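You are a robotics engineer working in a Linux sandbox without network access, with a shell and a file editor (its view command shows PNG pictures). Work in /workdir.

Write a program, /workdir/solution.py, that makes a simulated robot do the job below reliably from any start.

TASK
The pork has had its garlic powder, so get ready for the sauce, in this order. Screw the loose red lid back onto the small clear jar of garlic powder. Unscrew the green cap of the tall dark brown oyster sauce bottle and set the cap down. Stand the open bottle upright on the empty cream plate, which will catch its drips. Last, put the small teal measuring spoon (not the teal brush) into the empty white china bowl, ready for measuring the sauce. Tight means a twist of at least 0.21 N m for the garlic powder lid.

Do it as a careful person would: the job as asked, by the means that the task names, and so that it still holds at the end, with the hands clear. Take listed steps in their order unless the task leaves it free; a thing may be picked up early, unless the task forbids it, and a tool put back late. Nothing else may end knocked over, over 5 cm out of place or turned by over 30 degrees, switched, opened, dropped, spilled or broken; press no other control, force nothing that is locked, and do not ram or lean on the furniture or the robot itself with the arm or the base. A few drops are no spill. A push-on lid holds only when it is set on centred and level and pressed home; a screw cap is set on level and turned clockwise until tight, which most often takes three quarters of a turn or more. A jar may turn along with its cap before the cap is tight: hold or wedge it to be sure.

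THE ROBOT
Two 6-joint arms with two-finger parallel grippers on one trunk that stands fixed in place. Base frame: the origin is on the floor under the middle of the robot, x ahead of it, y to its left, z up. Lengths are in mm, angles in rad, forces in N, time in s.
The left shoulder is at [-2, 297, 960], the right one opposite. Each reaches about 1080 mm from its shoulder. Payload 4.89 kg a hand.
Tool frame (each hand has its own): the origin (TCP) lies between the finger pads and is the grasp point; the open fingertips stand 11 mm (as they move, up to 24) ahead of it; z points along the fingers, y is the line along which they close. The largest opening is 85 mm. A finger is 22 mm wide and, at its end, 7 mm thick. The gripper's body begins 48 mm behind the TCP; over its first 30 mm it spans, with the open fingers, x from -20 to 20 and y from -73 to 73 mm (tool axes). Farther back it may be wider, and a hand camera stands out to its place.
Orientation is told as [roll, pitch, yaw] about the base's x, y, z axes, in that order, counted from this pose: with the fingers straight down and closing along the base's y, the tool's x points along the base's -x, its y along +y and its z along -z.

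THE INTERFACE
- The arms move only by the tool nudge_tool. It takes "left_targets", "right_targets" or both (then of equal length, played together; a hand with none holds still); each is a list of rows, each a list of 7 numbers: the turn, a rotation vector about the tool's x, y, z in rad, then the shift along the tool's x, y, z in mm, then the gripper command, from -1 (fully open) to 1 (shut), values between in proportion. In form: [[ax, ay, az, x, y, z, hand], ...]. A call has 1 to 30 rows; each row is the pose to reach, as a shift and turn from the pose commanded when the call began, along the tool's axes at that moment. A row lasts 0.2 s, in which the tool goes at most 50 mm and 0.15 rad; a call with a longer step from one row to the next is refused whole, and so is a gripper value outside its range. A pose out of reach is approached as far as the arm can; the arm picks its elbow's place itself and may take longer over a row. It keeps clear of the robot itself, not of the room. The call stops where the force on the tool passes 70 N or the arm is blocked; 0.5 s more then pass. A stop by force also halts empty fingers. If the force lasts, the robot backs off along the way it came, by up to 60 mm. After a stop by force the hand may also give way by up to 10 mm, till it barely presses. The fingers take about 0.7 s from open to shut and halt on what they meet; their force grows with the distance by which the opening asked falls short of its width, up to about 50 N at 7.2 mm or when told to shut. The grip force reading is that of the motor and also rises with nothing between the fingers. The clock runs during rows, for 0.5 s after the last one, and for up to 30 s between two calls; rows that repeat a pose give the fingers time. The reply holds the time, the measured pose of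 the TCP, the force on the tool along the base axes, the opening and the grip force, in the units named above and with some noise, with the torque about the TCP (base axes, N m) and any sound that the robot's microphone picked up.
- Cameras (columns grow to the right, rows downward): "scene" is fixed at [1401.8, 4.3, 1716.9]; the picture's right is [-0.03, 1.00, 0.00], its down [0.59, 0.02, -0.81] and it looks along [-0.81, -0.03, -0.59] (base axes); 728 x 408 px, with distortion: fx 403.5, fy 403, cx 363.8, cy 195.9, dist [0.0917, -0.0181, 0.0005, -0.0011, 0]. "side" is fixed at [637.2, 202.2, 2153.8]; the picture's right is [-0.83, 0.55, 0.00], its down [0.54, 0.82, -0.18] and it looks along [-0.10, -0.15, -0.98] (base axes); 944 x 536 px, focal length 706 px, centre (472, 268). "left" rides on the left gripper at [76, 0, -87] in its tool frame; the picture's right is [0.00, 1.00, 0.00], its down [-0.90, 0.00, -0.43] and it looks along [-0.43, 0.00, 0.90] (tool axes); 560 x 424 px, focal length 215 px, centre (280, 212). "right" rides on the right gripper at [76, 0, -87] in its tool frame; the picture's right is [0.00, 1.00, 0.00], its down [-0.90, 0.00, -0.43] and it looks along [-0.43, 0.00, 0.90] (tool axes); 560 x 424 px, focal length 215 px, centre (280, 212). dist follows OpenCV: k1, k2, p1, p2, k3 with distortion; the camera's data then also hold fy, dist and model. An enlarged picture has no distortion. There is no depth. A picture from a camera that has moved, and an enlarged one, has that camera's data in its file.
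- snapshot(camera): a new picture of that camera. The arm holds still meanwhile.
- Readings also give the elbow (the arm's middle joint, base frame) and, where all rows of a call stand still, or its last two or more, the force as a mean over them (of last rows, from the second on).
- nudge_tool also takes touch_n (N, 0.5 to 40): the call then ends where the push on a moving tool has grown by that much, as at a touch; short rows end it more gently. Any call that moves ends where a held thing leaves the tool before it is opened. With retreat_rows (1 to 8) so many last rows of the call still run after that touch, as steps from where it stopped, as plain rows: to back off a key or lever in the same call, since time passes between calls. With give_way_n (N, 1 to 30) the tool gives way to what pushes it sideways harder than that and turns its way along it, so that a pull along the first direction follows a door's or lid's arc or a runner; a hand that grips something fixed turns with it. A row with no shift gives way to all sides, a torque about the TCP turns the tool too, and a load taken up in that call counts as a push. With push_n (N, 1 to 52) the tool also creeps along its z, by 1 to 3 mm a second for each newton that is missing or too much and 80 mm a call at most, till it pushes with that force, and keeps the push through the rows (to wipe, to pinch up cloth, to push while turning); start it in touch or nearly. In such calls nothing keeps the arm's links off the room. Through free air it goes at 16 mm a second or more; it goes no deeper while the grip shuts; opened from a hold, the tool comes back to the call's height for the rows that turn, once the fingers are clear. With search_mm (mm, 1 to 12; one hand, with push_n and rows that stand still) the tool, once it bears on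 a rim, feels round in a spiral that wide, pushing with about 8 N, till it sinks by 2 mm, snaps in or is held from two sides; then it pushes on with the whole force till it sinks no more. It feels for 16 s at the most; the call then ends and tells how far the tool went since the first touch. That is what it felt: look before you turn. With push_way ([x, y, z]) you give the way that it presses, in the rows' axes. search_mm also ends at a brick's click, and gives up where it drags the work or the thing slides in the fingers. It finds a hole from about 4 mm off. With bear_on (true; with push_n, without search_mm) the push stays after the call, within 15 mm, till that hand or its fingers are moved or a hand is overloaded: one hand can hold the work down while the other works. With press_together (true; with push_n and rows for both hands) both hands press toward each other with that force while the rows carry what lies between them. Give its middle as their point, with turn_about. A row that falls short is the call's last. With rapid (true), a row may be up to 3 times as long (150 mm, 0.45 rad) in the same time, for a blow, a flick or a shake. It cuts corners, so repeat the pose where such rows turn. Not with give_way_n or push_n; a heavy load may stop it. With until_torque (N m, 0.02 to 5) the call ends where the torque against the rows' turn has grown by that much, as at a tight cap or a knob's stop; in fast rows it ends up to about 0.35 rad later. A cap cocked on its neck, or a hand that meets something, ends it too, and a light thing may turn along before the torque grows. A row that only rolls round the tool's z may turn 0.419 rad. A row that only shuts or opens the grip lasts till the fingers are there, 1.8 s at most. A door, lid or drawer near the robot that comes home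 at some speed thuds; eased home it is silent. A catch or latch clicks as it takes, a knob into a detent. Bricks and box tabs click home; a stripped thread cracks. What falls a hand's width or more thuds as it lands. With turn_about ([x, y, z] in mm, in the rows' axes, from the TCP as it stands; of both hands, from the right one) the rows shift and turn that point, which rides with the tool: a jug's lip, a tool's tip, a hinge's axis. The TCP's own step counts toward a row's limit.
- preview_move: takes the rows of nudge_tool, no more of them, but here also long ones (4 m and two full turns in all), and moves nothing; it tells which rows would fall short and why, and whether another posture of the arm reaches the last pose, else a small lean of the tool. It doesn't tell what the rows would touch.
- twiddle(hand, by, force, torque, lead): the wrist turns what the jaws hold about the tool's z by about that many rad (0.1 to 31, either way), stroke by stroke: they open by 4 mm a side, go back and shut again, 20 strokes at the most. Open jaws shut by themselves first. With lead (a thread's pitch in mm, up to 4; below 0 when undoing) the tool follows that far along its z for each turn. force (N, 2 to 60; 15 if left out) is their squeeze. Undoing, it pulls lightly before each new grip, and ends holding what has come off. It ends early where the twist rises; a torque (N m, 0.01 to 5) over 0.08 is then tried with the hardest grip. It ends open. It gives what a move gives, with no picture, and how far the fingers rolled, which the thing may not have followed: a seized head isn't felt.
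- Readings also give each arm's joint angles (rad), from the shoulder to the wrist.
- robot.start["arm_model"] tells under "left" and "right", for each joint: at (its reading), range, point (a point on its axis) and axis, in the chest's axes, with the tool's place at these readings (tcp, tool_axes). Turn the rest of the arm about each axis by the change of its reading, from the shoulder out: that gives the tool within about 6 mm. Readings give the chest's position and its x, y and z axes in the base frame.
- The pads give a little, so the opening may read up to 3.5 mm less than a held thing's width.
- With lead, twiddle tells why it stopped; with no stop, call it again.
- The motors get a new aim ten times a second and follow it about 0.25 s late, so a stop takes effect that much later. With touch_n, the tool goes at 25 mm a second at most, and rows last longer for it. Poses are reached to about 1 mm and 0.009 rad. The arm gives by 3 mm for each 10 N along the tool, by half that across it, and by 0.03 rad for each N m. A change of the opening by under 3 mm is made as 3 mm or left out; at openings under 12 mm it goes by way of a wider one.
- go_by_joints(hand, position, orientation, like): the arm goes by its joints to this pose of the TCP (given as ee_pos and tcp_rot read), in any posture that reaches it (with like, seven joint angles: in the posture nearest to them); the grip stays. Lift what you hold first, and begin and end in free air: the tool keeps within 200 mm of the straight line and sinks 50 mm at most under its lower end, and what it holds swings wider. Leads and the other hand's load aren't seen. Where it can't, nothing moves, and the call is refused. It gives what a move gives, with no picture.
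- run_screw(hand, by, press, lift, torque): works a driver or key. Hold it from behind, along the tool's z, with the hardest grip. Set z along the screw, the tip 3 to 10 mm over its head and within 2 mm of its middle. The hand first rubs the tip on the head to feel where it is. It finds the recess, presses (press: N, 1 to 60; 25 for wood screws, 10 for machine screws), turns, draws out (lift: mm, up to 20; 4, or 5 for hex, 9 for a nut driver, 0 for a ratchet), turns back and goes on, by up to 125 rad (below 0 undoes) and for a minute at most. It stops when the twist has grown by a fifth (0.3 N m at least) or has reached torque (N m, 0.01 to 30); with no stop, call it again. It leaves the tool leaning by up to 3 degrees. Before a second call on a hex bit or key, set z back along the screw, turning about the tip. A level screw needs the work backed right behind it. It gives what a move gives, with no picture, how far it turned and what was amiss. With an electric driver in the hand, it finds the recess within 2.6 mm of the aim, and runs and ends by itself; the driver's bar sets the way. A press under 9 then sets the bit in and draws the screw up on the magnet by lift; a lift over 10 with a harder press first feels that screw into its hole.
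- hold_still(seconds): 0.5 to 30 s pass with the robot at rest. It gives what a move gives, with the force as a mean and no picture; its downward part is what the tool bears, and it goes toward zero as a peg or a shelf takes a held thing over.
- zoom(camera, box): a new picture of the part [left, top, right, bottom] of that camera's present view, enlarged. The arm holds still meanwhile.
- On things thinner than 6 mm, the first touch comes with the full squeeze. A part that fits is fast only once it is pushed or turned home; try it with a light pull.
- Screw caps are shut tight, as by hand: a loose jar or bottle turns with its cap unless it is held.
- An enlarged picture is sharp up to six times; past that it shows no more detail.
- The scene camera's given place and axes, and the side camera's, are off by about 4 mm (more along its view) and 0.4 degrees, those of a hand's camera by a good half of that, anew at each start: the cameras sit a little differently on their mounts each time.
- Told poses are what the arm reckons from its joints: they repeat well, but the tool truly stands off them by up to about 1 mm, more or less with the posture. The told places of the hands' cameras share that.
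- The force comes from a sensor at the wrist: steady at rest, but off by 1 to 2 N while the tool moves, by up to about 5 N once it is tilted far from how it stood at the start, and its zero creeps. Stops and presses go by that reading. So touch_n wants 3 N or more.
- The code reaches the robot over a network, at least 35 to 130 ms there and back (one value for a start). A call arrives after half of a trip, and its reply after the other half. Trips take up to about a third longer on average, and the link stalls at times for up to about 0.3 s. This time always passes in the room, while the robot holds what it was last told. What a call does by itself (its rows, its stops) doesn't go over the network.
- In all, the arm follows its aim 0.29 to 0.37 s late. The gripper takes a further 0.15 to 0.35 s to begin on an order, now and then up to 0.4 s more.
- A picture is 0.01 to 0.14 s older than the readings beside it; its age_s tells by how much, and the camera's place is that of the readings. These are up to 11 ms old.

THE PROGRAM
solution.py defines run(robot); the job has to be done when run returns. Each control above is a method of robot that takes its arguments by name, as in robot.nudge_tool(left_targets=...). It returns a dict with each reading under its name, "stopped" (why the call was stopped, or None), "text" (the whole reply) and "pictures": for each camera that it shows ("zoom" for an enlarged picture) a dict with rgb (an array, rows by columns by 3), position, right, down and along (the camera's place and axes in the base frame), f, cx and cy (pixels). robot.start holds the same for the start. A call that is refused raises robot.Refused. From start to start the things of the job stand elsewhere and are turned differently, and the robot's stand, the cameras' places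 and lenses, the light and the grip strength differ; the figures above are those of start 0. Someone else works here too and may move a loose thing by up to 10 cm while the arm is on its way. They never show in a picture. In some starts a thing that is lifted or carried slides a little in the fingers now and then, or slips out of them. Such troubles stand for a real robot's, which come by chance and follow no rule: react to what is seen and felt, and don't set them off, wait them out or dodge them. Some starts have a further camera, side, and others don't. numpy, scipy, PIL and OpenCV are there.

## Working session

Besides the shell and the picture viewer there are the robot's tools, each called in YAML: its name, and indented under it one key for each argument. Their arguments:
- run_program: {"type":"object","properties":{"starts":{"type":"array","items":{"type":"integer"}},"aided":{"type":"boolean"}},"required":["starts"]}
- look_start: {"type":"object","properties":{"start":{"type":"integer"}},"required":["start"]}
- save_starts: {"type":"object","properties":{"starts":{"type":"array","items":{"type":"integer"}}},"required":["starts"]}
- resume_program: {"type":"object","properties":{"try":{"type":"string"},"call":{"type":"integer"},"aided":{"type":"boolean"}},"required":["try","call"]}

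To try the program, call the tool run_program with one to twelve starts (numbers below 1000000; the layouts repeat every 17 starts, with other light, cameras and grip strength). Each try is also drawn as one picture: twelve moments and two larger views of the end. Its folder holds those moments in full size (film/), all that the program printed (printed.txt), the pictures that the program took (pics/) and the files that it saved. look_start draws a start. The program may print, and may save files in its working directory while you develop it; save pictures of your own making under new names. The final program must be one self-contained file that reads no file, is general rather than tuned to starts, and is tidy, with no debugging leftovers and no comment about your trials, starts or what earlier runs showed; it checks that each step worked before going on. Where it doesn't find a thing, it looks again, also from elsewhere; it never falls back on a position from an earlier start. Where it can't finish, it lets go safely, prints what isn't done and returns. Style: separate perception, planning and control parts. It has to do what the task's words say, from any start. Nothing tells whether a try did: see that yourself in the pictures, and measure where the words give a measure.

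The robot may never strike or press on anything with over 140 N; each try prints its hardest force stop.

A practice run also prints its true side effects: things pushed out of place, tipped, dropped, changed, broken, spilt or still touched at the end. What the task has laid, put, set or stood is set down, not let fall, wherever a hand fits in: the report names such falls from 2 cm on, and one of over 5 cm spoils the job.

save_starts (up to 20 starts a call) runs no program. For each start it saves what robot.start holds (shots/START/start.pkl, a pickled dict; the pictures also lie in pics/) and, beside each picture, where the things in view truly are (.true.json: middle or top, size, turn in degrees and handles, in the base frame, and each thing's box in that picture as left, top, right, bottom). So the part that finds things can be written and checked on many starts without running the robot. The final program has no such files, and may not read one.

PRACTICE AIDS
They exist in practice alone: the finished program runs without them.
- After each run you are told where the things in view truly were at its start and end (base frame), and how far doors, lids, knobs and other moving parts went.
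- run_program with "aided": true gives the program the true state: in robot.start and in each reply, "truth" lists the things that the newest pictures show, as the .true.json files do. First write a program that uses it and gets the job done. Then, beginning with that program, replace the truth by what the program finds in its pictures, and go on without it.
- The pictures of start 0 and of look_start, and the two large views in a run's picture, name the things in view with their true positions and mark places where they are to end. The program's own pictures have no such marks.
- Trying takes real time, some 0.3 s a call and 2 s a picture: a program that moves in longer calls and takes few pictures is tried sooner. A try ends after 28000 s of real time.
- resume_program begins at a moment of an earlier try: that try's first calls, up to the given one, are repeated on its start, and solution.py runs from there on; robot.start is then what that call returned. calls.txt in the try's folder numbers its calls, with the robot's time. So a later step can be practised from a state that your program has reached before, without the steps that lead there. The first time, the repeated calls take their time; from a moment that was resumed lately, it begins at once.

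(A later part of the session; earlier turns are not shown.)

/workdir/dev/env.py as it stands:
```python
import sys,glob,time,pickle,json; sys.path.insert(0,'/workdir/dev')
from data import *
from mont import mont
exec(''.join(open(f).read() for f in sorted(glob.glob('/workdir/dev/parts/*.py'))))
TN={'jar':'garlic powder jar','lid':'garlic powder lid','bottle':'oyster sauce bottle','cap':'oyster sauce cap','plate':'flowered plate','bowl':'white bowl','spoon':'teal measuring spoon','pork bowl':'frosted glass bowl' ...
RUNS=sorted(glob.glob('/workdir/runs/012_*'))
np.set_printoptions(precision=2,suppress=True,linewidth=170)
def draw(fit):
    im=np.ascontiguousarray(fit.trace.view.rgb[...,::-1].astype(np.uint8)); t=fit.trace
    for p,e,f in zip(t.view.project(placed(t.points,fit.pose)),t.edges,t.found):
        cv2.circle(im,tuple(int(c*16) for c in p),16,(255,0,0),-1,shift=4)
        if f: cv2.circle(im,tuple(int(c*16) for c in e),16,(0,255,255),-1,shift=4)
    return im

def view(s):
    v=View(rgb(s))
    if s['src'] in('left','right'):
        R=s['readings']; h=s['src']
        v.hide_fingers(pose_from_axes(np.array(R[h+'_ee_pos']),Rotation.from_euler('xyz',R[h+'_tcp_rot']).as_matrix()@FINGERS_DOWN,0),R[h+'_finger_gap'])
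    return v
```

```bash
cd /workdir && sed -n 1,340p dev/parts/e_job.py
```

```text
# ======================================================================================
# The steps of the job
# ======================================================================================

class Bench:
    """The hands and the sight, with the ways of looking and handling that the steps share."""

    PARK = make_pose((380, 380), 1330)
    LOOKOUTS = [make_pose((590, -130), 1310), make_pose((480, -20), 1330, 0.5),
                make_pose((620, -330), 1290, 0.0, (0.0, -0.3)), make_pose((560, -60), 1290, 0.6, (0.17, -0.25))]
    SWERVES = (0.0, 1.3, -1.3, 2.4, -2.4)

    def __init__(self, robot):
        self.link = Link(robot)
        self.sight = Sight(self.link)
        self.places = self.sight.places
        chest = np.array(robot.start["chest position"], float)
        self.left, self.right = (Hand(self.link, side, Planner(robot.start["arm_model"][side], chest, self.places))
                                 for side in ("left", "right"))
        self.free_place, self.misses = None, 0

    def varied(self, yaw):
        """A spin of the tool, changed after each miss so that things are seen and taken another way."""
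        return yaw + self.SWERVES[self.misses % len(self.SWERVES)]

    def viewpoint(self, xy, stations, yaw):
        hand = self.right
        return hand.plan.viewpoint(xy, stations, hand.gap, self.varied(yaw), hand.load)

    def outlook(self, xy, z, back=0.0):
        return self.right.plan.outlook(xy, z, back + (0, -40, 40)[self.misses % 3])

    def survey(self):
        """Find the things from above, from further lookouts while any is missing."""
        self.left.travel(self.PARK)
        views = self.sight.overviews
        for lookout in self.LOOKOUTS:
            self.right.travel(lookout)
            views += self.sight.take_all()
            missing = [name for name in self.sight.looks if name not in self.places and not self.sight.find(name, views)]
            self.places["pork bowl"] = find_pork_bowl(views)
            if not missing and self.places["pork bowl"] is not None:
                break
        if missing:
            raise Setback(f"the {missing[0]} is nowhere to be seen")
        self.free_place = self.places["lid"]

    def search(self, name):
        """Look for a thing that is not where it was: from here, then from the lookouts."""
        views = self.sight.take_all()
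        for lookout in self.LOOKOUTS:
            if self.sight.find(name, views):
                return
            self.right.travel(lookout)
            views = self.sight.take_all() + views[:1]
        if not self.sight.find(name, views):
            raise Setback(f"the {name} is nowhere to be seen")

    def locate(self, name, viewpoint, calibrating=False, sure=Sight.SURE):
        """A thing's pose, measured from the pose that viewpoint gives for its place."""
        for _ in range(3):
            if name in self.places:
                self.right.travel(viewpoint(self.places[name]))
                pose = self.sight.measure(name, calibrating, sure)
                if pose is not None:
                    return pose
                self.misses += 1
            self.search(name)
        raise Setback(f"the {name} does not show clearly")

    def confirm(self, name, within, sure=Sight.SURE):
        """Measure a thing once more from where the hand is; it must not have moved."""
        before = self.places[name]
        pose = self.sight.measure(name, sure=sure)
        if pose is None or distance(pose, before) > within:
            raise Setback(f"the {name} is no longer where it was")
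        return pose

    def pick_disc(self, name, spheres, depth):
        """Pick up the lid or the cap where it lies, with the TCP so far over its foot."""
        hand, radius = self.right, self.sight.looks[name].radius
        hand.grip(min(WIDE_OPEN, 2 * radius + 24))
        stations = [(1030, 0), (1100, 0), (1200, 0), (1260, -40)]
        thing = self.locate(name, lambda xy: self.viewpoint(xy, stations, hand.told[5]))
        way = hand.plan.descent(thing[:2], thing[2] + depth + 45, thing[2] + depth, hand.gap, hand.told[5])
        if way is None:
            raise Setback(f"no room for the hand at the {name}")
        hand.travel(way[0])
        thing = self.confirm(name, 6.0)
        if hand.feel(make_pose(thing, thing[2] + depth, hand.told[5]), 5.0):
            raise Setback(f"the fingers touched something beside the {name}")
        hand.grip(0)
        if abs(hand.gap - 2 * radius) > 6:
            raise Setback(f"the fingers missed the {name}")
        del self.places[name]
        hand.take(thing, spheres)
        hand.go(raised(hand.told, 22), 20.0)

    def set_down(self):
        """Set the right hand's load down on a bare part of the counter; returns the place."""
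        hand, view = self.right, self.sight.take("scene")
        opening = min(hand.gap + 18, WIDE_OPEN)
        nearby = [self.free_place] + [self.free_place + way * heading(angle) for way in (30, 60, 90, 120)
                                      for angle in np.arange(12) * np.pi / 6]
        if "cap" in self.places:
            nearby = [xy for xy in nearby if distance(xy, self.places["cap"]) > 100]
        way = hand.plan.put_down([xy for xy in nearby if is_bare(view, xy, 30)], hand.hold, opening, hand.load)
        if way is None:
            raise Setback("no free place on the counter")
        hand.travel(way[0], 30.0)
        if not hand.feel(raised(way[1], -12), 4.0, 3.0):
            raise Setback("the load did not reach the counter")
        place = hand.hold.thing(hand.pose)[:2]
        hand.grip(opening)
        hand.go(drawn_back(hand.told, 50), 20.0)
        return place

    def empty_hand(self):
        self.right.withdraw(50.0)
        if self.right.hold is not None:
            self.set_down()

    def stand_clear(self):
        self.right.travel(self.LOOKOUTS[0])


class JarClosing:
    """Sets the lid on the jar and screws it tight; the jar is kept from turning by pressing it down."""

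    GRASP_DEPTH = 20.0
    LOOSE_OPENING = 77.0
    GIVE = 0.43
    LIGHT_PUSH, HARD_PUSH = 22.0, 42.0
    SNUG, TIGHT, ENOUGH = 0.15, 0.33, 0.28
    LEAST_TURN = 2.2

    def __init__(self, bench):
        self.bench, self.hand, self.sight = bench, bench.right, bench.sight
        self.grasp, self.foot, self.span, self.turned = None, LID_HOME, None, 0.0

    def __call__(self):
        if self.sight.looks["jar"] is SHUT_JAR:
            self.return_to_lid()
        else:
            if self.hand.hold is None:
                self.pick_lid()
            self.seat_lid()
        self.tighten()

    def pick_lid(self):
        self.sight.looks["lid"] = LOOSE_LID
        self.hand.grip(WIDE_OPEN)
        if not self.sight.calibrated():
            self.calibrate()
        self.sight.watch()
        self.bench.pick_disc("lid", LID_SPHERES, self.GRASP_DEPTH)
        del self.sight.looks["lid"]

    def calibrate(self):
        """Learn the right camera's mount from the lid, seen from high up and from opposite sides."""
        bench, hand = self.bench, self.hand
        stations = [(1200, 0), (1260, 0), (1260, -60)]
        lid = bench.locate("lid", lambda xy: bench.viewpoint(xy, stations, 0.0), True)
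        for pose in hand.plan.half_turn(lid[:2], [1030, 1090, 1150, 1240], 0.3) or []:
            hand.travel(pose)
            if self.sight.measure("lid", True) is None:
                raise Setback("the lid is no longer where it was")

    def check_lid(self):
        """Measure how the lid now lies in the hand; one that lies askew is set down again."""
        hand = self.hand
        hold = self.sight.held_lid(hand.hold)
        if hold is None or hold.axes[2, 2] > -np.cos(0.3):
            self.bench.places["lid"] = self.bench.set_down()
            raise Setback("the lid did not lie well in the hand")
        hand.hold = hold

    def spins(self):
        span = self.hand.plan.stroke(self.bench.places["jar"], LID_HOME + self.GRASP_DEPTH, self.LOOSE_OPENING,
                                     2.6, ignore=("jar",))
        if span is None:
            raise Setback("no room to turn the lid")
        return span

    def seat_lid(self):
        """Lower the lid over the jar's neck, shifting it toward wherever it lands on the rim."""
        bench, hand = self.bench, self.hand
        stations = [(JAR_RIM + rise, ahead) for rise, ahead in ((49, 66), (49, 40), (94, 66), (154, 66), (230, 40))]
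        jar = bench.locate("jar", lambda xy: bench.viewpoint(xy, stations, self.spins()[1]), True)
        self.check_lid()
        low, high = self.span = self.spins()
        yaw = float(np.clip(hand.told[5], min(low + 0.4, high), high))
        hand.travel(hand.hold.level(jar, JAR_RIM + 12, yaw), 25.0)
        aim, step, last = jar[:2].copy(), 0.9, np.zeros(2)
        for _ in range(10):
            self.check_lid()
            hand.go(hand.hold.level(aim, JAR_RIM + 5, yaw), 5.0)
            hand.rest()
            free_force, free_torque = hand.force, hand.torque
            if self.sinks(aim):
                return self.bear_on(aim)
            hand.rest(raised(hand.told, -8 * self.GIVE))
            if hand.force[2] - free_force[2] < 3 and self.sinks(aim):
                return self.bear_on(aim)
            toward = self.contact_side(hand.force - free_force, hand.torque - free_torque)
            hand.go(hand.hold.level(aim, JAR_RIM + 7, yaw), 5.0)
            step = float(np.clip(step * (0.6 if toward @ last < -0.3 else 1.3), 0.5, 2.5))
            aim, last = aim + step * toward, toward
        raise Setback("the lid does not sink onto the jar's neck")

    def sinks(self, xy):
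        """Lower the lid till it touches; returns whether it has gone past the jar's rim."""
        hand = self.hand
        if not hand.feel(hand.hold.level(xy, LID_HOME - 3, hand.told[5])):
            hand.go(raised(hand.told, 35), 10.0)
            raise Setback("there is no jar under the lid")
        return hand.hold.thing(hand.pose)[2] < JAR_RIM - 6

    def contact_side(self, force, torque):
        """The level direction from the lid's middle to where it bears on the rim."""
        tool = self.hand.pose
        torque = 1000 * torque - np.cross(self.hand.hold.thing(tool)[:3] - tool[:3], force)
        return unit([-torque[1], torque[0]])

    def bear_on(self, xy):
        """Count the lid as seated if the neck bears a push on it."""
        hand = self.hand
        self.bench.places["jar"], self.grasp, self.foot = xy, hand.hold, hand.hold.thing(hand.pose)[2]
        if not self.press(self.LIGHT_PUSH) or np.linalg.norm(hand.torque[:2]) > 0.026 * hand.force[2]:
            hand.go(hand.hold.level(xy, JAR_RIM + 20, hand.told[5]), 5.0)
            raise Setback("the lid does not bear on the jar's neck")
        hand.hold, hand.load = None, None
        self.sight.looks["jar"], self.turned = SHUT_JAR, 0.0

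    def see_lid_on_jar(self):
        """The lid's pose on the jar; if it does not show there, the jar counts as open again."""
        stations = [(JAR_RIM + rise, 0) for rise in (70, 130, 230)]
        try:
            return self.bench.locate("jar", lambda xy: self.bench.viewpoint(xy, stations, self.hand.told[5]))
        except Setback:
            self.sight.looks["jar"] = OPEN_JAR
            raise

    def return_to_lid(self):
        hand = self.hand
        hand.grip(self.LOOSE_OPENING)
        jar = self.see_lid_on_jar()
        self.span = self.spins()
        hand.travel(make_pose(jar, JAR_RIM + 45, self.span[1]))
        if hand.feel(make_pose(jar, self.foot + self.GRASP_DEPTH, hand.told[5]), 5.0):
            raise Setback("the fingers touched the lid from above")
        self.take_lid()

    def take_lid(self):
        self.hand.grip(0)
        if abs(self.hand.gap - 2 * LID_RADIUS) > 5:
            raise Setback("the fingers missed the lid on the jar")
        self.grasp = Hold(self.hand.told, make_pose(self.bench.places["jar"], self.foot))

    def pressed(self, yaw, push):
        """The pose that turns the lid to a spin and presses the jar to the counter."""
        return self.grasp.level(self.bench.places["jar"], self.foot - self.GIVE * push, yaw)

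    def press(self, push):
        """Press down with a force; returns whether it is felt."""
        hand = self.hand
        for _ in range(2):
            hand.go(self.pressed(hand.told[5], push), 5.0)
            missing = push - hand.force[2]
            if abs(missing) < 4 or missing > 0.7 * push:
                break
            self.foot -= np.clip(self.GIVE * missing, -4.0, 4.0)
        return missing < 0.4 * push

    def turn(self, yaw, push, pace, **options):
        """Turn the lid to a spin under a push; returns whether the twist stopped it."""
        start = self.hand.told[5]
        if not self.press(push):
            raise Setback("the lid does not bear the hand's push")
        yaws = np.linspace(start, yaw, int(abs(yaw - start) / pace) + 2)[1:]
        stopped = self.hand.play([self.pressed(yaw, push) for yaw in yaws], **options)
        self.turned += start - self.hand.told[5]
        if stopped and "torque" not in stopped:
            raise Setback(f"the hand was stopped at the lid: {stopped}")
        return stopped is not None

    def let_go(self):
        self.hand.go(self.pressed(self.hand.told[5], 0.0), 6.0)
        self.hand.grip(self.LOOSE_OPENING)

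    def regrip(self, yaw):
        self.let_go()
        self.foot = float(np.clip(self.foot, LID_HOME, LID_HOME + 3))
        self.hand.go(make_pose(self.bench.places["jar"], self.foot + self.GRASP_DEPTH, yaw))
        self.take_lid()

    def run_on(self):
        """Turn the lid, stroke by stroke under a light push, till it is snug."""
        low, high = self.span
        while self.turned < 4 * np.pi:
            if self.hand.told[5] < low + min(0.4, (high - low) / 2):
                self.regrip(high)
            if self.turn(low, self.LIGHT_PUSH, 0.1, until_torque=self.SNUG):
                return

    def wring(self, push):
        """Turn on slowly under a hard push; returns whether the twist shows that the lid is tight."""
        low, high = self.span
        self.regrip(min(max(self.hand.told[5], low + 0.7), high))
        self.hand.rest()
        idle = self.hand.torque[2]
        stopped = self.turn(max(low, self.hand.told[5] - 0.7), push, 0.04, until_torque=self.TIGHT)
        return stopped or self.hand.torque[2] - idle > self.ENOUGH

    def tighten(self):
        self.run_on()
        if self.turned < self.LEAST_TURN:
            self.unwind()
            raise Setback("the lid went on cocked")
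        if not any(self.wring(self.HARD_PUSH + more) for more in (0, 3, 6, 9)):
            raise Setback("the lid does not get tight")
        self.let_go()
        self.hand.go(raised(self.hand.told, 60), 20.0)
        self.see_lid_on_jar()

    def unwind(self):
        """Turn the lid back off its thread and lift it."""
        hand, (low, high) = self.hand, self.span
        while self.turned > -0.5:
            if hand.told[5] > high - 0.1:
                self.regrip(low)
            self.turn(min(high, hand.told[5] + self.turned + 0.6), self.LIGHT_PUSH, 0.1)
        self.sight.looks["jar"] = OPEN_JAR
        hand.go(self.pressed(hand.told[5], 0.0), 6.0)
        hand.take(make_pose(self.bench.places["jar"], self.foot), LID_SPHERES)
        hand.go(raised(hand.told, 30), 5.0)


class BottleWork:
```

```bash
cd /workdir && sed -n 341,700p dev/parts/e_job.py; cat dev/hooks.py dev/dev_run.py
```

```text
    """Opens the bottle, held by the left hand, and stands it on the plate."""

    GRASP_HEIGHT = 186.0
    FOOT_SWING = 6.0  # the foot of a bottle held by its tapering part swings away from the hand
    CAP_DEPTH = 21.0
    CAP_OPENING = 58.0
    LEAD = 3.3

    def __init__(self, bench):
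        self.bench, self.left, self.right, self.sight = bench, bench.left, bench.right, bench.sight
        self.places = bench.places
        self.floor, self.loosened = COUNTER, False

    def cap_viewpoint(self, xy):
        stations = [(CAP_FOOT + 63, ahead) for ahead in (-30, -60, -90)]
        return self.bench.viewpoint(xy, stations, float(self.right.plan.arm.azimuth(xy)))

    def cap_spins(self, xy):
        return self.right.plan.stroke(xy, CAP_FOOT + self.CAP_DEPTH + 35, self.CAP_OPENING, 3.0, ignore=("bottle",))

    def approach(self):
        """Bring the open left hand up to the bottle; returns the pose that grasps it from the side."""
        hand = self.left
        way = hand.plan.side_grasp(self.places["bottle"], self.floor + self.GRASP_HEIGHT, self.places["plate"])
        if way is None:
            raise Setback("no room for the left hand at the bottle")
        hand.grip(WIDE_OPEN)
        hand.travel(way[0])
        return way[1]

    def take(self, grasp):
        hand = self.left
        if hand.feel(grasp, 6.0, 5.0):
            raise Setback("the fingers touched something on the way to the bottle")
        hand.grip(0)
        if not 58 < hand.gap < 78:
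            raise Setback("the fingers missed the bottle")
        self.note_hold()

    def grip_height(self):
        """How far up the tapering bottle the fingers are, by the gap between them."""
        return float(np.interp(self.left.gap, *BOTTLE_TAPER))

    def note_hold(self):
        hand = self.left
        self.places["bottle"] = hand.told[:2].copy()
        hand.take(make_pose(hand.pose, hand.pose[2] - self.grip_height()), BOTTLE_SPHERES)

    def over(self, floor):
        """The left hand's pose that has the bottle's foot at a height."""
        return raised(self.left.told, floor + self.grip_height() - self.left.told[2])

    def catch(self):
        """Take hold again of a bottle that has slipped down between the fingers."""
        hand = self.left
        hand.rest()
        self.places["bottle"] = hand.told[:2].copy()
        out = distance(hand.told, self.places["plate"])
        self.floor = COUNTER + (PLATE_FLOOR if out < PLATE_RADIUS else 0.0)
        if hand.gap < 35:
            raise Setback("the bottle is no longer between the fingers")
        if PLATE_FLOOR_RADIUS - BOTTLE_RADIUS < out < PLATE_RADIUS + BOTTLE_RADIUS:
            self.note_hold()
        else:
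            hand.grip(WIDE_OPEN)
            self.take(raised(hand.told, self.floor + self.GRASP_HEIGHT - hand.told[2]))

    @contextlib.contextmanager
    def catching(self):
        try:
            yield
        except Slip:
            self.catch()
            raise

    def carry(self, xy, rise):
        """Take the bottle over a place in short legs, lifting it further wherever it slides in the fingers."""
        hand = self.left
        for _ in range(2):
            hand.go(self.over(COUNTER + rise), 12.0)
        self.note_hold()
        height = self.grip_height()
        for pose in hand.way_to(np.r_[xy, hand.told[2:]], 70.0, ignore=("bottle", "plate")):
            if hand.go(raised(pose, self.grip_height() - height), 18.0):
                raise Setback("the left hand was stopped with the bottle")
            self.note_hold()

    def lower(self, floor):
        """Lower the bottle till it stands and bears its own weight."""
        hand = self.left
        if not hand.feel(self.over(floor - 14), 5.0, 3.0):
            raise Setback("the bottle did not come to stand")
        hand.go(raised(hand.told, -3))
        self.floor = floor

    def release(self):
        self.left.grip(WIDE_OPEN)
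        self.left.go(drawn_back(self.left.told, 115), 20.0)

    def bring_in_reach(self):
        """Shift the bottle toward the free place if the right hand cannot get at its cap."""
        here = self.places["bottle"]
        if self.cap_spins(here) is not None:
            return
        places = [here + way * heading(angle) for way in range(20, 200, 15) for angle in np.arange(24) * np.pi / 12]
        toward = unit(self.bench.free_place - here)
        for xy in places:
            centres = BOTTLE_SPHERES[:, :3] + np.r_[xy, COUNTER]
            if (unit(xy - here) @ toward > 0.5 and self.cap_spins(xy + 8 * unit(here - xy)) is not None
                    and self.left.plan.room(centres, BOTTLE_SPHERES[:, 3], ("bottle",)).min() > 18):
                with self.catching():
                    self.carry(xy, 14.0)
                    return self.lower(COUNTER)
        raise Setback("the cap is out of the right hand's reach")

    def unscrew(self):
        self.right.grip(WIDE_OPEN)
        if self.left.hold is None:
            self.sight.watch()
            self.bench.locate("bottle", self.cap_viewpoint)
            grasp = self.approach()
            self.bench.confirm("bottle", 4.0)
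            self.take(grasp)
        self.bring_in_reach()
        self.right.travel(self.cap_viewpoint(self.places["bottle"]))
        cap = self.sight.measure("bottle")
        if cap is not None:
            self.twist_off(cap)
        elif not self.loosened:
            raise Setback("the cap does not show on the bottle")
        del self.sight.looks["bottle"]

    def twist_off(self, cap):
        """Turn the cap back, stroke by stroke, till it lifts off without a pull."""
        hand, span = self.right, self.cap_spins(cap[:2])
        if span is None:
            raise Setback("no room to turn the cap")
        grasp, stroke = make_pose(cap, CAP_FOOT + self.CAP_DEPTH, span[0]), span[1] - span[0]
        hand.travel(raised(grasp, 35))
        hand.grip(self.CAP_OPENING)
        if hand.feel(grasp, 6.0):
            raise Setback("the fingers touched the cap from above")
        for _ in range(int(4 * np.pi / stroke) + 1):
            hand.grip(0)
            if abs(hand.gap - 2 * CAP_RADIUS) > 6:
                raise Setback("the fingers missed the cap")
            self.loosened = True
            if hand.go(raised(spun(grasp, stroke), self.LEAD * stroke / (2 * np.pi)), turn_step=0.12):
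                raise Setback("the hand was stopped at the cap")
            if not hand.feel(raised(hand.told, 24), 6.0, 3.0) and hand.gap > CAP_RADIUS:
                return hand.take(make_pose(hand.pose, hand.pose[2] - self.CAP_DEPTH), CAP_SPHERES)
            hand.grip(self.CAP_OPENING)
            grasp[2] = min(grasp[2] + 1.0, CAP_FOOT + self.CAP_DEPTH + 2)
            hand.go(grasp)
        raise Setback("the cap does not come off")

    def set_cap_down(self):
        bench = self.bench
        self.sight.looks["cap"] = LOOSE_CAP
        if self.right.hold is None:
            bench.pick_disc("cap", CAP_SPHERES, self.CAP_DEPTH + 3)
        self.places["cap"] = bench.set_down()
        self.right.grip(WIDE_OPEN)
        bench.confirm("cap", 25.0)

    def find_open_bottle(self):
        """Look for the open bottle from the lookouts and note its place."""
        for lookout in self.bench.LOOKOUTS[::-1]:
            self.right.travel(lookout)
            xy = find_band(self.sight.take_all(), self.places["bottle"], self.floor)
            if xy is not None:
                self.places["bottle"] = xy
                return
        raise Setback("the open bottle does not show upright")

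    def stand_on_plate(self):
        bench = self.bench
        if self.left.hold is None:
            self.find_open_bottle()
            self.take(self.approach())
        plate = bench.locate("plate", lambda xy: bench.outlook(xy, 1300, 250), sure=0.4)
        with self.catching():
            self.carry(plate[:2] - self.FOOT_SWING * heading(self.left.told[5]), PLATE_RIM + 16)
            bench.confirm("plate", 10.0, 0.35)
            self.lower(COUNTER + PLATE_FLOOR)
        self.release()
        bottle = find_band(self.sight.watch(), plate[:2], self.floor)
        if bottle is None or distance(bottle, self.places["plate"]) > 24:
            raise Setback("the bottle does not show on the plate")
        self.left.travel(bench.PARK)

    def let_go(self):
        """Stand the bottle where it is, if it is held, and take the left hand away."""
        if self.left.hold is not None:
            self.lower(COUNTER)
            self.release()
        self.left.travel(self.bench.PARK)


class SpoonPlacing:
    """Puts the measuring spoon into the bowl."""

    OPENING = 26.0

    def __init__(self, bench):
        self.bench, self.hand, self.sight = bench, bench.right, bench.sight
        self.lifted = False

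    def __call__(self):
        if self.hand.hold is None:
            if self.lifted and self.lies_in_bowl():
                return
            self.pick(self.locate())
        self.put()
        if not self.lies_in_bowl():
            raise Setback("the spoon does not show in the bowl")

    def locate(self):
        """The spoon's pose, once views from two places agree on it; the upright brush fails that test."""
        bench, hand = self.bench, self.hand
        hand.grip(WIDE_OPEN)
        guess = find_spoon(self.sight.take_all() if bench.misses else self.sight.overviews)
        for lookout in bench.LOOKOUTS:
            for _ in range(3):
                outlook = None if guess is None else bench.outlook(guess[:2], 1110)
                if outlook is None:
                    break
                hand.travel(outlook)
                views = self.sight.watch()
                earlier, guess = guess, find_spoon(views)
                if guess is not None and distance(guess, earlier) < 20:
                    match, spoon = fit_spoon(self.sight.close_up(guess[:3], 90), guess, 9.0)
                    if match > 0.4:
                        bench.places["brush"] = find_brush(self.sight.overviews[:3] + views, spoon)
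                        return spoon
                    break
            hand.travel(lookout)
            guess = find_spoon(self.sight.take_all())
        raise Setback("the spoon is nowhere to be seen")

    def pick(self, spoon):
        hand = self.hand
        way = hand.plan.spoon_grasp(spoon, self.OPENING, hand.told[5])
        if way is None:
            raise Setback("no room for the hand at the spoon")
        upper, grasp, askew = way
        hand.grip(self.OPENING)
        hand.travel(upper)
        match, again = fit_spoon(self.sight.close_up(spoon[:3], 90), spoon, 9.0)
        if match < 0.2 or distance(again, spoon) > 8:
            raise Setback("the spoon is no longer where it was")
        hand.go(drawn_back(grasp, 30))
        hand.feel(drawn_back(grasp, -10), 4.0, 3.0)
        hand.grip(0)
        if not 4 < hand.gap < 17:
            raise Setback("the fingers missed the spoon")
        hand.take(spun(spoon, askew), SPOON_SPHERES)
        self.lifted = True
        hand.go(upper, 15.0)

    def way_in(self, bowl):
        way = self.hand.plan.spoon_release(bowl[:2], self.hand.hold, self.OPENING, self.hand.told[5])
        if way is None:
            raise Setback("no room for the hand in the bowl")
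        return way

    def put(self):
        hand = self.hand
        upper, lower = self.way_in(self.bench.locate("bowl", lambda xy: self.way_in(xy)[0]))
        hand.travel(upper, 25.0)
        if hand.feel(raised(lower, -10), 3.0, 3.0) and hand.pose[2] > lower[2] + 25:
            hand.go(upper, 20.0)
            raise Setback("the spoon touched something above its place in the bowl")
        hand.grip(self.OPENING)
        hand.go(raised(upper, 25), 20.0)

    def lies_in_bowl(self):
        self.hand.grip(WIDE_OPEN)
        bowl = self.bench.locate("bowl", lambda xy: self.bench.outlook(xy, 1150))
        return teal_area(self.sight.take("right"), bowl[:2], COUNTER + 40, 0, 80) > 600


def attempt(bench, step, tries=6):
    """Do a step, backing off and trying again after a setback; returns the last setback if all tries fail."""
    for count in range(tries):
        bench.misses = count
        try:
            if count:
                bench.right.withdraw(50.0)
                if bench.left.hold is None:
                    bench.left.withdraw(110.0)
            step()
            return None
        except Setback as setback:
            trouble = setback
    return trouble


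def run(robot):
    bench = Bench(robot)
    bottle = BottleWork(bench)
    steps = [("finding the things", bench.survey),
             ("screwing the lid onto the garlic powder jar", JarClosing(bench)),
             ("unscrewing the oyster sauce cap", bottle.unscrew),
             ("setting the cap down", bottle.set_cap_down),
             ("standing the bottle on the plate", bottle.stand_on_plate),
             ("putting the spoon into the bowl", SpoonPlacing(bench))]
    for index, (_, step) in enumerate(steps):
        trouble = attempt(bench, step)
        if trouble is not None:
            print(f"Not done: {'; '.join(name for name, _ in steps[index:])} ({trouble}).")
            attempt(bench, bench.empty_hand, 2)
            attempt(bench, bottle.let_go, 2)
            break
    attempt(bench, bench.stand_clear, 2)


# ---------------- development hooks (never in the final program) ----------------
import json as _json, pickle as _pickle, os as _os
_LOG=open('log.txt','w')
def log(*a): print(*a,file=_LOG,flush=True)
class Spy:
    def __init__(s, robot, verbose=True):
        s.r=robot; s.start=robot.start; s.Refused=robot.Refused; s.truth={}; s.n=0; s.verbose=verbose; s.tag=''; s.shots=[]; s.last=robot.start; s.src=''
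        s._note(robot.start)
        s.keep('start',robot.start)
    def _note(s,rep):
        for x in rep.get('truth') or []:
            o=s.truth.get(x['name']); s.truth[x['name']]=x
            if o and 'centre' in o and x['name'] not in('egg roll','carrot piece') and (np.linalg.norm(np.subtract(o['centre'],x['centre']))>2.5 or abs((o.get('tilt') or 0)-(x.get('tilt') or 0))>1.5): log('     truth',x['name'],o['centre'],'->',x['centre'],{k:v for k,v in x.items() if k in('tilt','yaw')})
    def keep(s,tag,rep):
        for c,p in rep['pictures'].items():
            q={k:v for k,v in p.items() if k!='rgb'}
            name=f'shot_{s.n:03d}_{c}.jpg'
            q.update(tag=tag,call=s.n,cam=c,src=getattr(s,'src',c) if c=='zoom' else c,truth=dict(s.truth),readings={k:v for k,v in getattr(s,'last',s.start).items() if k.startswith(('left_','right_'))},hash=int(p['rgb'].astype(np.int64).sum()))
            s.shots.append(q)
        _pickle.dump(s.shots,open('shots.pkl','wb'))
    def __getattr__(s,name):
        f=getattr(s.r,name)
        def g(**kw):
            rep=f(**kw); s.n+=1; s._note(rep)
            if 'left_ee_pos' in rep: s.last=rep
            if name in('snapshot','zoom'):
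                s.src=kw['camera']; s.keep(s.tag,rep)
                if s.verbose: log(f'  [{s.n}] {name} {kw["camera"]} {s.tag}')
            elif s.verbose and 'left_ee_pos' in rep:
                h='left' if 'left_targets' in kw else 'right'
                o={k:v for k,v in kw.items() if not k.endswith('targets')}
                st=(rep['stopped'] or '').replace('the force on the tool changed by as much as was asked','touch').split('; the commanded')[0].replace('stopped in ','')
                extra=[l for l in rep['text'].split('\n') if not l.startswith(('left','right','chest','t:','stopped'))]
                log(f'  [{s.n}] t{rep["t"]} {h[0]} n{len(kw.get(h+"_targets",[]))} p{rep[h+"_ee_pos"]} r{rep[h+"_tcp_rot"]} F{rep[h+"_ft_force"]} T{rep[h+"_ft_torque"]} g{rep[h+"_finger_gap"]}/{rep[h+"_grip_force"]}'.replace(', ',' '),o or '',st,extra or '')
            return rep
        return g
TN={'jar':'garlic powder jar','lid':'garlic powder lid','bottle':'oyster sauce bottle','cap':'oyster sauce cap','plate':'flowered plate','bowl':'white bowl','spoon':'teal measuring spoon','pork bowl':'frosted glass bowl','brush':'teal pastry brush'}

_run=run
def run(robot):
    import traceback
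    spy=Spy(robot); G=globals()
    def tr(name):
        t=spy.truth.get(TN.get(name,'')); return None if t is None else np.array(t['centre'])
    def wrap(cls,meth,show):
        f=getattr(cls,meth) if cls else G[meth]
        def g(*a,**k):
            spy.tag=meth+' '+' '.join(x for x in a if isinstance(x,str))
            r=f(*a,**k)
            try: log('##',meth,str(show(a,r)).replace('array','').replace('np.float64',''))
            except Exception as e: log('## show failed',meth,e)
            return r
        if cls: setattr(cls,meth,g)
        else: G[meth]=g
    np.set_printoptions(precision=2,suppress=True,linewidth=200)
    last={}
    _fit=Fit.__init__
    def fit(s,*a,**k): _fit(s,*a,**k); last['sup']=round(float(s.support),2)
    Fit.__init__=fit
    wrap(Sight,'measure',lambda a,r:(a[1],r,'sup',last['sup'],'truth',tr(a[1]),'mount',a[0].mount[:3]))
    wrap(Sight,'held_lid',lambda a,r:r and (r.foot,r.axes[:,2]*57.3,'sup',last['sup'],'lid',r.thing(a[0].link.pose('right'))[:3],tr('lid')))
    wrap(Sight,'watch',lambda a,r:{k:v.round().tolist() for k,v in a[0].places.items() if v is not None})
    wrap(Bench,'survey',lambda a,r:{k:(v-tr(k)[:2]).round().tolist() if tr(k) is not None else v for k,v in a[0].places.items()})
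    wrap(Bench,'search',lambda a,r:(a[1],a[0].places[a[1]],tr(a[1])))
    wrap(Bench,'set_down',lambda a,r:r)
    wrap(JarClosing,'contact_side',lambda a,r:r)
    wrap(JarClosing,'turn',lambda a,r:(r,round(np.degrees(a[0].turned))))
    wrap(JarClosing,'wring',lambda a,r:(r,round(np.degrees(a[0].turned))))
    wrap(SpoonPlacing,'locate',lambda a,r:(r,tr('spoon'),a[0].bench.places.get('brush')))
    wrap(Planner,'spoon_grasp',lambda a,r:(r[1],r[2],a[0].path_clearance(r[:2],26)))
    wrap(Planner,'spoon_release',lambda a,r:(r[1],a[0].path_clearance(r,26)))
    wrap(None,'find_band',lambda a,r:(r,tr('bottle')))
    wrap(None,'teal_area',lambda a,r:r)
    _init=Setback.__init__
    def init(s,*a): print(f'!! [{spy.n}]',*a); log('!! SETBACK',*a); _init(s,*a)
    Setback.__init__=init
    try: _run(spy)
    except Exception: print(traceback.format_exc()); log(traceback.format_exc())
    print('calls',spy.n,'t',spy.last['t'])
```

```bash
cd /workdir && ls runs/019_start108 && grep -n "SETBACK" -B14 -A14 runs/019_start108/log.txt | cut -c1-260
```

```text
calls.txt
film
film.png
log.txt
pics
printed.txt
shots.pkl
solution.py
133-  [108] t179.1 r n13 p[817.1 -291.3 1109.2] r[0.005 -0.25 -0.002] F[-0.5 0.3 -0.3] T[-0.06 -0.07 -0.01] g85.1/0.1   
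134-  [109] snapshot right watch 
135-  [110] snapshot scene watch 
136-  [111] snapshot side watch 
137-## watch {'bottle': [746.0, 233.0], 'jar': [459.0, 60.0], 'plate': [752.0, 231.0], 'bowl': [828.0, 9.0], 'pork bowl': [626.0, -331.0], 'cap': [667.0, -9.0]}
138-  [112] zoom right watch 
139-## locate (([ 811.47, -294.95,  914.  ,    0.  ,    0.  ,    4.64]), None, ([ 903., -452.]))
140-## spoon_grasp (([ 815.74, -259.62,  934.74,   -0.59,    0.12,   -1.79]), (-0.15), 15.746387871276227)
141-  [113] t183.5 r n1 p[817.2 -291.1 1108.8] r[0.003 -0.251 -0.002] F[0.2 0.3 0.1] T[-0.07 0.05 -0.02] g25.9/0.1   
142-  [114] t187.8 r n18 p[825.1 -215.5 996.0] r[0.01 -0.609 -1.786] F[-0.9 -0.5 0.3] T[0.16 -0.18 0.11] g25.9/0.1   
143-  [115] zoom right spoon_grasp 
144-  [116] t188.9 r n2 p[820.0 -240.1 958.3] r[0.007 -0.609 -1.784] F[0.4 -0.3 0.5] T[0.14 -0.03 0.02] g25.9/0.0   
145-  [117] t190.9 r n14 p[818.3 -248.4 947.7] r[0.007 -0.609 -1.784] F[0.3 -0.8 0.3] T[0.18 -0.03 0.02] g25.9/0.1 {'touch_n': 4.0} row 7 (right hand): touch 
146-  [118] t192.4 r n1 p[818.1 -247.7 950.2] r[0.004 -0.611 -1.78] F[-1.7 -0.7 5.7] T[0.09 0.11 0.03] g3.6/43.4   
147:!! SETBACK the fingers missed the spoon
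148-  [119] t194.1 r n1 p[817.9 -247.5 950.0] r[0.004 -0.609 -1.782] F[0.0 -0.8 -0.3] T[0.13 -0.06 0.04] g22.0/0.1   
149-  [120] t195.6 r n4 p[824.8 -219.6 988.2] r[0.005 -0.609 -1.78] F[0.4 -0.7 -0.6] T[0.09 -0.01 0.0] g22.0/0.0   
150-  [121] t197.2 r n1 p[824.2 -220.0 989.0] r[0.009 -0.6 -1.784] F[0.1 -0.9 -0.6] T[0.12 -0.05 0.03] g84.8/0.2   
151-  [122] snapshot right locate 
152-  [123] snapshot scene locate 
153-  [124] snapshot side locate 
154-  [125] t202.6 r n18 p[859.2 -298.6 1108.7] r[0.0 -0.248 -0.014] F[0.5 0.5 0.2] T[-0.08 0.06 -0.04] g84.8/0.0   
155-  [126] snapshot right watch 
156-  [127] snapshot scene watch 
157-  [128] snapshot side watch 
158-## watch {'bottle': [746.0, 233.0], 'jar': [459.0, 60.0], 'plate': [752.0, 231.0], 'bowl': [828.0, 9.0], 'pork bowl': [626.0, -331.0], 'cap': [667.0, -9.0], 'brush': [903.0, -452.0]}
159-  [129] zoom right watch 
160-## locate (([ 815.43, -297.79,  914.  ,    0.  ,    0.  ,    4.87]), None, ([ 882., -488.]))
161-## spoon_grasp (([ 815.  , -261.97,  934.16,   -0.63,    0.14,   -1.71]), (-0.3), 12.949886478827185)
```

```bash
cd /workdir && grep -n "SETBACK" -B10 -A34 runs/019_start106/log.txt | cut -c1-230; grep -n " l n" runs/019_start107/log.txt | cut -c1-200
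```

```text
106-  [86] t144.7 r n1 p[610.0 -59.5 986.4] r[0.004 -0.001 0.373] F[-0.7 -0.2 -1.1] T[0.02 -0.09 0.0] g85.1/0.1   
107-  [87] zoom right measure cap
108-## measure ('cap', ([610.1 , -58.65, 914.  ,   0.  ,   0.  ,   0.  ]), 'sup', 0.85, 'truth', None, 'mount', ([-2.27,  0.02, -0.99]))
109-  [88] t147.9 r n12 p[493.1 36.8 1300.0] r[-0.003 -0.246 0.604] F[-0.2 -1.4 0.5] T[0.19 -0.01 0.02] g85.1/0.0   
110-  [89] zoom right measure plate
111-## measure ('plate', ([698.71, 179.72, 914.  ,   0.  ,   0.  ,   0.  ]), 'sup', 1.01, 'truth', None, 'mount', ([-2.27,  0.02, -0.99]))
112-  [90] t149.5 l n4 p[467.6 46.8 1140.4] r[0.005 -1.131 -0.403] F[1.8 0.2 -11.4] T[0.12 0.57 -0.16] g67.7/59.7   
113-  [91] t150.4 l n1 p[468.2 46.9 1142.7] r[0.005 -1.133 -0.403] F[1.1 0.6 -10.7] T[0.14 0.62 -0.15] g67.7/59.0   
114-  [92] t151.9 l n4 p[524.4 80.3 1143.0] r[0.007 -1.133 -0.403] F[1.2 1.1 -10.7] T[0.09 0.63 -0.21] g67.7/59.2   
115-  [93] t153.5 l n4 p[570.7 109.1 1150.0] r[0.011 -1.149 -0.41] F[0.3 1.3 -5.2] T[0.22 0.63 -0.2] g51.4/62.4  row 4 (left hand): the held thing left the tool 
116:!! SETBACK what the left hand held has slipped out
117-  [94] t155.0 l n4 p[570.5 108.7 1150.1] r[0.005 -1.148 -0.407] F[0.7 1.1 -8.1] T[0.14 0.52 -0.19] g51.4/62.6   
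118-  [95] t156.5 l n1 p[570.5 108.7 1149.8] r[0.005 -1.148 -0.407] F[1.2 0.4 3.3] T[0.11 0.54 -0.15] g84.7/0.1   
119-  [96] t159.2 l n10 p[570.2 108.7 1100.1] r[0.005 -1.148 -0.407] F[1.3 0.5 4.2] T[0.17 0.65 -0.17] g84.7/0.0 {'touch_n': 6.0}  
120-  [97] t161.5 l n1 p[569.5 107.7 1100.6] r[0.009 -1.15 -0.41] F[-0.8 -2.2 5.9] T[0.22 0.63 -0.06] g67.3/63.1   
121-  [98] t162.6 r n1 p[525.3 60.7 1299.3] r[-0.001 -0.246 0.604] F[0.1 -0.8 0.1] T[0.1 0.0 0.02] g85.1/0.1   
122-  [99] zoom right measure plate
123-## measure ('plate', ([697.71, 179.96, 914.  ,   0.  ,   0.  ,   0.  ]), 'sup', 0.63, 'truth', None, 'mount', ([-2.27,  0.02, -0.99]))
124-  [100] t164.2 l n4 p[571.2 108.8 1142.4] r[0.003 -1.148 -0.405] F[0.9 0.6 -10.8] T[0.06 0.45 -0.17] g67.3/63.4   
125-  [101] t165.1 l n1 p[570.9 108.9 1142.6] r[0.004 -1.149 -0.407] F[0.8 0.9 -10.9] T[0.04 0.43 -0.2] g67.3/62.9   
126-  [102] t166.6 l n3 p[611.4 133.6 1141.6] r[0.004 -1.149 -0.407] F[1.2 0.0 -10.5] T[0.09 0.49 -0.11] g67.3/62.7   
127-  [103] t167.9 l n3 p[651.5 158.0 1141.9] r[0.005 -1.149 -0.407] F[1.7 1.4 -11.1] T[0.01 0.44 -0.29] g67.3/62.8   
128-  [104] t169.3 l n3 p[692.5 182.0 1141.8] r[0.005 -1.149 -0.407] F[0.8 0.8 -10.3] T[0.1 0.48 -0.17] g67.3/63.3   
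129-  [105] zoom right measure plate
130-## measure ('plate', ([698.93, 180.08, 914.  ,   0.  ,   0.  ,   0.  ]), 'sup', 0.8, 'truth', None, 'mount', ([-2.27,  0.02, -0.99]))
131-  [106] t173.1 l n17 p[691.8 181.9 1106.1] r[0.003 -1.15 -0.407] F[1.1 0.2 -9.0] T[0.04 0.44 -0.17] g67.3/62.8 {'touch_n': 5.0} row 15 (left hand): touch 
132-  [107] t174.2 l n1 p[691.1 181.6 1105.7] r[0.01 -1.152 -0.414] F[1.9 -1.0 -0.6] T[0.1 0.41 -0.2] g67.3/62.8   
133-  [108] t176.7 l n1 p[690.7 181.8 1105.9] r[0.01 -1.15 -0.412] F[1.1 1.1 3.0] T[0.06 0.5 -0.22] g85.1/0.0   
134-  [109] t178.6 l n6 p[595.3 222.7 1150.0] r[0.009 -1.15 -0.412] F[1.4 0.4 3.8] T[0.13 0.61 -0.16] g85.1/0.0   
135-  [110] snapshot right watch 
136-  [111] snapshot scene watch 
137-  [112] snapshot side watch 
138-## watch {'bottle': [692.0, 182.0], 'jar': [441.0, -75.0], 'plate': [699.0, 180.0], 'bowl': [775.0, -42.0], 'pork bowl': [573.0, -378.0], 'cap': [610.0, -59.0]}
139-## find_band (([685.71, 179.96]), None)
140-  [113] t182.9 l n12 p[379.7 379.7 1331.2] r[0.0 0.005 0.0] F[0.8 0.0 -0.7] T[0.0 0.11 0.0] g85.1/0.1   
141-  [114] t187.4 r n15 p[816.3 -386.2 1110.9] r[-0.005 -0.25 -0.127] F[-0.2 0.3 1.1] T[-0.08 0.02 -0.02] g85.1/0.0   
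142-  [115] snapshot right watch 
143-  [116] snapshot scene watch 
144-  [117] snapshot side watch 
145-## watch {'bottle': [692.0, 182.0], 'jar': [441.0, -75.0], 'plate': [699.0, 180.0], 'bowl': [775.0, -42.0], 'pork bowl': [573.0, -378.0], 'cap': [610.0, -59.0]}
146-  [118] zoom right watch 
147-## locate (([ 815.64, -381.73,  914.  ,    0.  ,    0.  ,    4.82]), None, ([ 840., -530.]))
148-## spoon_grasp (([ 817.18, -359.45,  938.69,   -0.02,    0.16,   -1.47]), (0.0), 17.598422180075154)
149-  [119] t191.6 r n1 p[816.3 -385.8 1110.6] r[-0.007 -0.25 -0.127] F[0.2 0.0 0.6] T[-0.03 0.05 0.0] g25.9/0.0   
150-  [120] t194.9 r n13 p[829.8 -359.2 1012.0] r[-0.162 -0.007 -1.468] F[-0.1 0.2 -0.8] T[-0.01 0.02 0.03] g25.9/0.1   
2:  [2] t2.5 l n8 p[379.3 379.7 1330.1] r[-0.003 -0.002 0.0] F[-0.9 -1.0 -0.7] T[0.14 -0.12 -0.01] g85.2/0.1   
85:  [67] t104.0 l n11 p[397.8 86.2 1147.4] r[0.005 -1.131 -0.37] F[-3.0 0.5 1.9] T[-0.01 -0.06 0.18] g85.2/0.1   
88:  [69] t109.4 l n23 p[491.3 50.1 1100.1] r[0.005 -1.133 -0.37] F[-2.8 0.5 1.2] T[-0.06 -0.13 0.16] g85.2/0.0 {'touch_n': 6.0}  
89:  [70] t111.5 l n1 p[491.3 50.5 1100.2] r[0.005 -1.133 -0.375] F[-1.4 3.1 1.2] T[-0.07 -0.18 0.13] g68.0/61.7   
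119:  [96] t163.5 l n4 p[491.2 50.5 1141.1] r[0.004 -1.131 -0.373] F[-2.5 0.1 -12.7] T[0.0 -0.02 0.18] g67.6/57.7   
120:  [97] t164.4 l n1 p[490.9 49.7 1142.1] r[0.004 -1.131 -0.373] F[-2.6 0.4 -13.1] T[-0.01 -0.09 0.14] g67.6/58.0   
121:  [98] t165.9 l n4 p[542.7 83.2 1142.5] r[0.004 -1.131 -0.373] F[-2.6 0.1 -13.0] T[-0.02 -0.07 0.2] g67.2/56.7   
122:  [99] t168.7 l n4 p[593.5 116.5 1144.1] r[0.009 -1.135 -0.377] F[-3.4 -0.2 -8.7] T[0.09 -0.07 0.23] g58.4/61.6   
123:  [100] t170.2 l n4 p[644.9 149.0 1168.7] r[0.007 -1.136 -0.375] F[-2.7 -0.1 -13.2] T[-0.06 -0.22 0.2] g58.4/61.1   
124:  [101] t171.7 l n4 p[695.7 182.0 1169.2] r[0.007 -1.136 -0.375] F[-2.4 0.0 -13.1] T[-0.06 -0.2 0.21] g58.4/61.4   
127:  [103] t175.6 l n17 p[696.2 182.6 1130.7] r[0.007 -1.138 -0.375] F[-1.9 -0.4 -10.3] T[-0.05 -0.23 0.22] g58.4/60.7 {'touch_n': 5.0} row 16 (left hand): touch 
128:  [104] t176.5 l n1 p[696.1 182.5 1130.6] r[0.009 -1.138 -0.379] F[-0.3 -0.8 -2.6] T[0.02 -0.3 0.2] g58.4/60.7   
129:  [105] t179.1 l n1 p[696.2 183.0 1130.9] r[0.003 -1.136 -0.373] F[-2.6 -0.5 1.7] T[0.03 -0.06 0.26] g84.8/0.1   
130:  [106] t181.0 l n6 p[599.0 219.8 1176.6] r[0.002 -1.138 -0.372] F[-2.1 -0.2 1.3] T[-0.03 -0.08 0.21] g84.8/0.1   
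136:  [110] t185.2 l n11 p[378.5 379.1 1329.2] r[-0.003 -0.007 0.0] F[0.5 -0.8 0.5] T[0.1 0.09 0.0] g84.8/0.1   
```

```bash
cd /workdir && cat dev/t_shot.py; python3 dev/t_shot.py 019_start108:109,112,115,126,129,132 ; sed -n 161,185p runs/019_start108/log.txt | cut -c1-220
```

```text
from env import *
# usage: run call[,call..]
ims=[]
for a in sys.argv[1:]:
    r,calls=a.split(':'); S=load(glob.glob(f'/workdir/runs/{r}*')[0])
    for c in calls.split(','):
        ims+=[rgb(s)['rgb'][...,::-1] for s in S if s['call']==int(c)]
mont(ims,'../view/m.png',min(len(ims),3),460)
## spoon_grasp (([ 815.  , -261.97,  934.16,   -0.63,    0.14,   -1.71]), (-0.3), 12.949886478827185)
  [130] t206.5 r n1 p[859.1 -298.6 1108.9] r[-0.002 -0.248 -0.016] F[0.8 0.7 0.7] T[-0.1 0.11 -0.03] g25.9/0.1   
  [131] t210.8 r n18 p[825.3 -215.3 993.6] r[-0.058 -0.642 -1.682] F[-0.4 -0.7 0.7] T[0.2 -0.12 0.08] g25.9/0.0   
  [132] zoom right spoon_grasp 
  [133] t211.9 r n2 p[819.7 -241.8 957.0] r[-0.061 -0.644 -1.681] F[-0.2 -0.2 0.7] T[0.15 -0.1 0.07] g25.9/0.0   
  [134] t214.0 r n14 p[817.7 -251.2 945.5] r[-0.063 -0.644 -1.679] F[-0.3 -0.2 1.1] T[0.06 -0.03 0.05] g26.5/0.3 {'touch_n': 4.0} row 8 (right hand): touch 
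  [135] t215.5 r n1 p[817.7 -250.8 947.7] r[-0.065 -0.646 -1.679] F[-0.9 -1.4 5.1] T[0.06 0.07 0.05] g4.3/44.6   
  [136] t216.9 r n4 p[824.7 -215.4 992.4] r[-0.063 -0.642 -1.679] F[0.2 -0.6 -0.7] T[0.1 -0.03 0.01] g3.6/43.2   
## spoon_release (([ 783.48,   -4.74, 1010.16,   -0.04,   -0.11,    0.26]), 8.729900444128)
  [137] t222.7 r n22 p[783.6 -3.1 1095.8] r[-0.066 -0.101 0.265] F[0.4 -1.0 -0.2] T[0.13 0.02 0.01] g3.2/42.7   
  [138] zoom right measure bowl
## measure ('bowl', ([827.42,   9.19, 914.  ,   0.  ,   0.  ,   0.  ]), 'sup', 0.76, 'truth', None, 'mount', ([ 0.16, -0.56,  4.6 ]))
## spoon_release (([ 782.87,   -4.46, 1010.16,   -0.04,   -0.11,    0.26]), 8.729900444127916)
  [139] t224.0 r n1 p[782.5 -2.9 1096.2] r[-0.066 -0.101 0.265] F[0.1 -0.3 0.7] T[0.04 0.02 0.0] g3.2/42.9   
  [140] t230.9 r n30 p[782.8 -2.9 1009.5] r[-0.066 -0.101 0.265] F[0.3 -0.3 -0.1] T[0.01 0.04 0.0] g3.2/43.1 {'touch_n': 3.0} row 30 (right hand): touch 
  [141] t232.1 r n1 p[782.8 -2.9 1009.5] r[-0.066 -0.101 0.265] F[0.6 -0.2 0.2] T[0.02 0.08 0.0] g25.9/0.0   
  [142] t234.0 r n6 p[783.1 -2.9 1121.8] r[-0.064 -0.101 0.265] F[0.5 0.1 0.0] T[-0.02 0.07 -0.01] g25.9/0.1   
  [143] t235.6 r n1 p[782.7 -2.7 1122.2] r[-0.066 -0.101 0.265] F[0.0 -0.3 0.2] T[0.03 0.0 0.0] g85.1/0.1   
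  [144] t236.9 r n2 p[817.8 7.2 1151.0] r[0.002 -0.248 0.365] F[0.5 -0.4 -0.1] T[0.03 0.07 0.0] g85.1/0.0   
  [145] zoom right measure bowl
## measure ('bowl', ([825.78,   9.39, 914.  ,   0.  ,   0.  ,   0.  ]), 'sup', 1.16, 'truth', None, 'mount', ([ 0.16, -0.56,  4.6 ]))
  [146] snapshot right measure bowl
## teal_area 1436.0
  [147] t239.4 r n8 p[590.8 -130.0 1309.9] r[0.002 -0.005 0.007] F[0.9 0.0 -0.1] T[-0.02 0.13 -0.01] g85.1/0.0   
```

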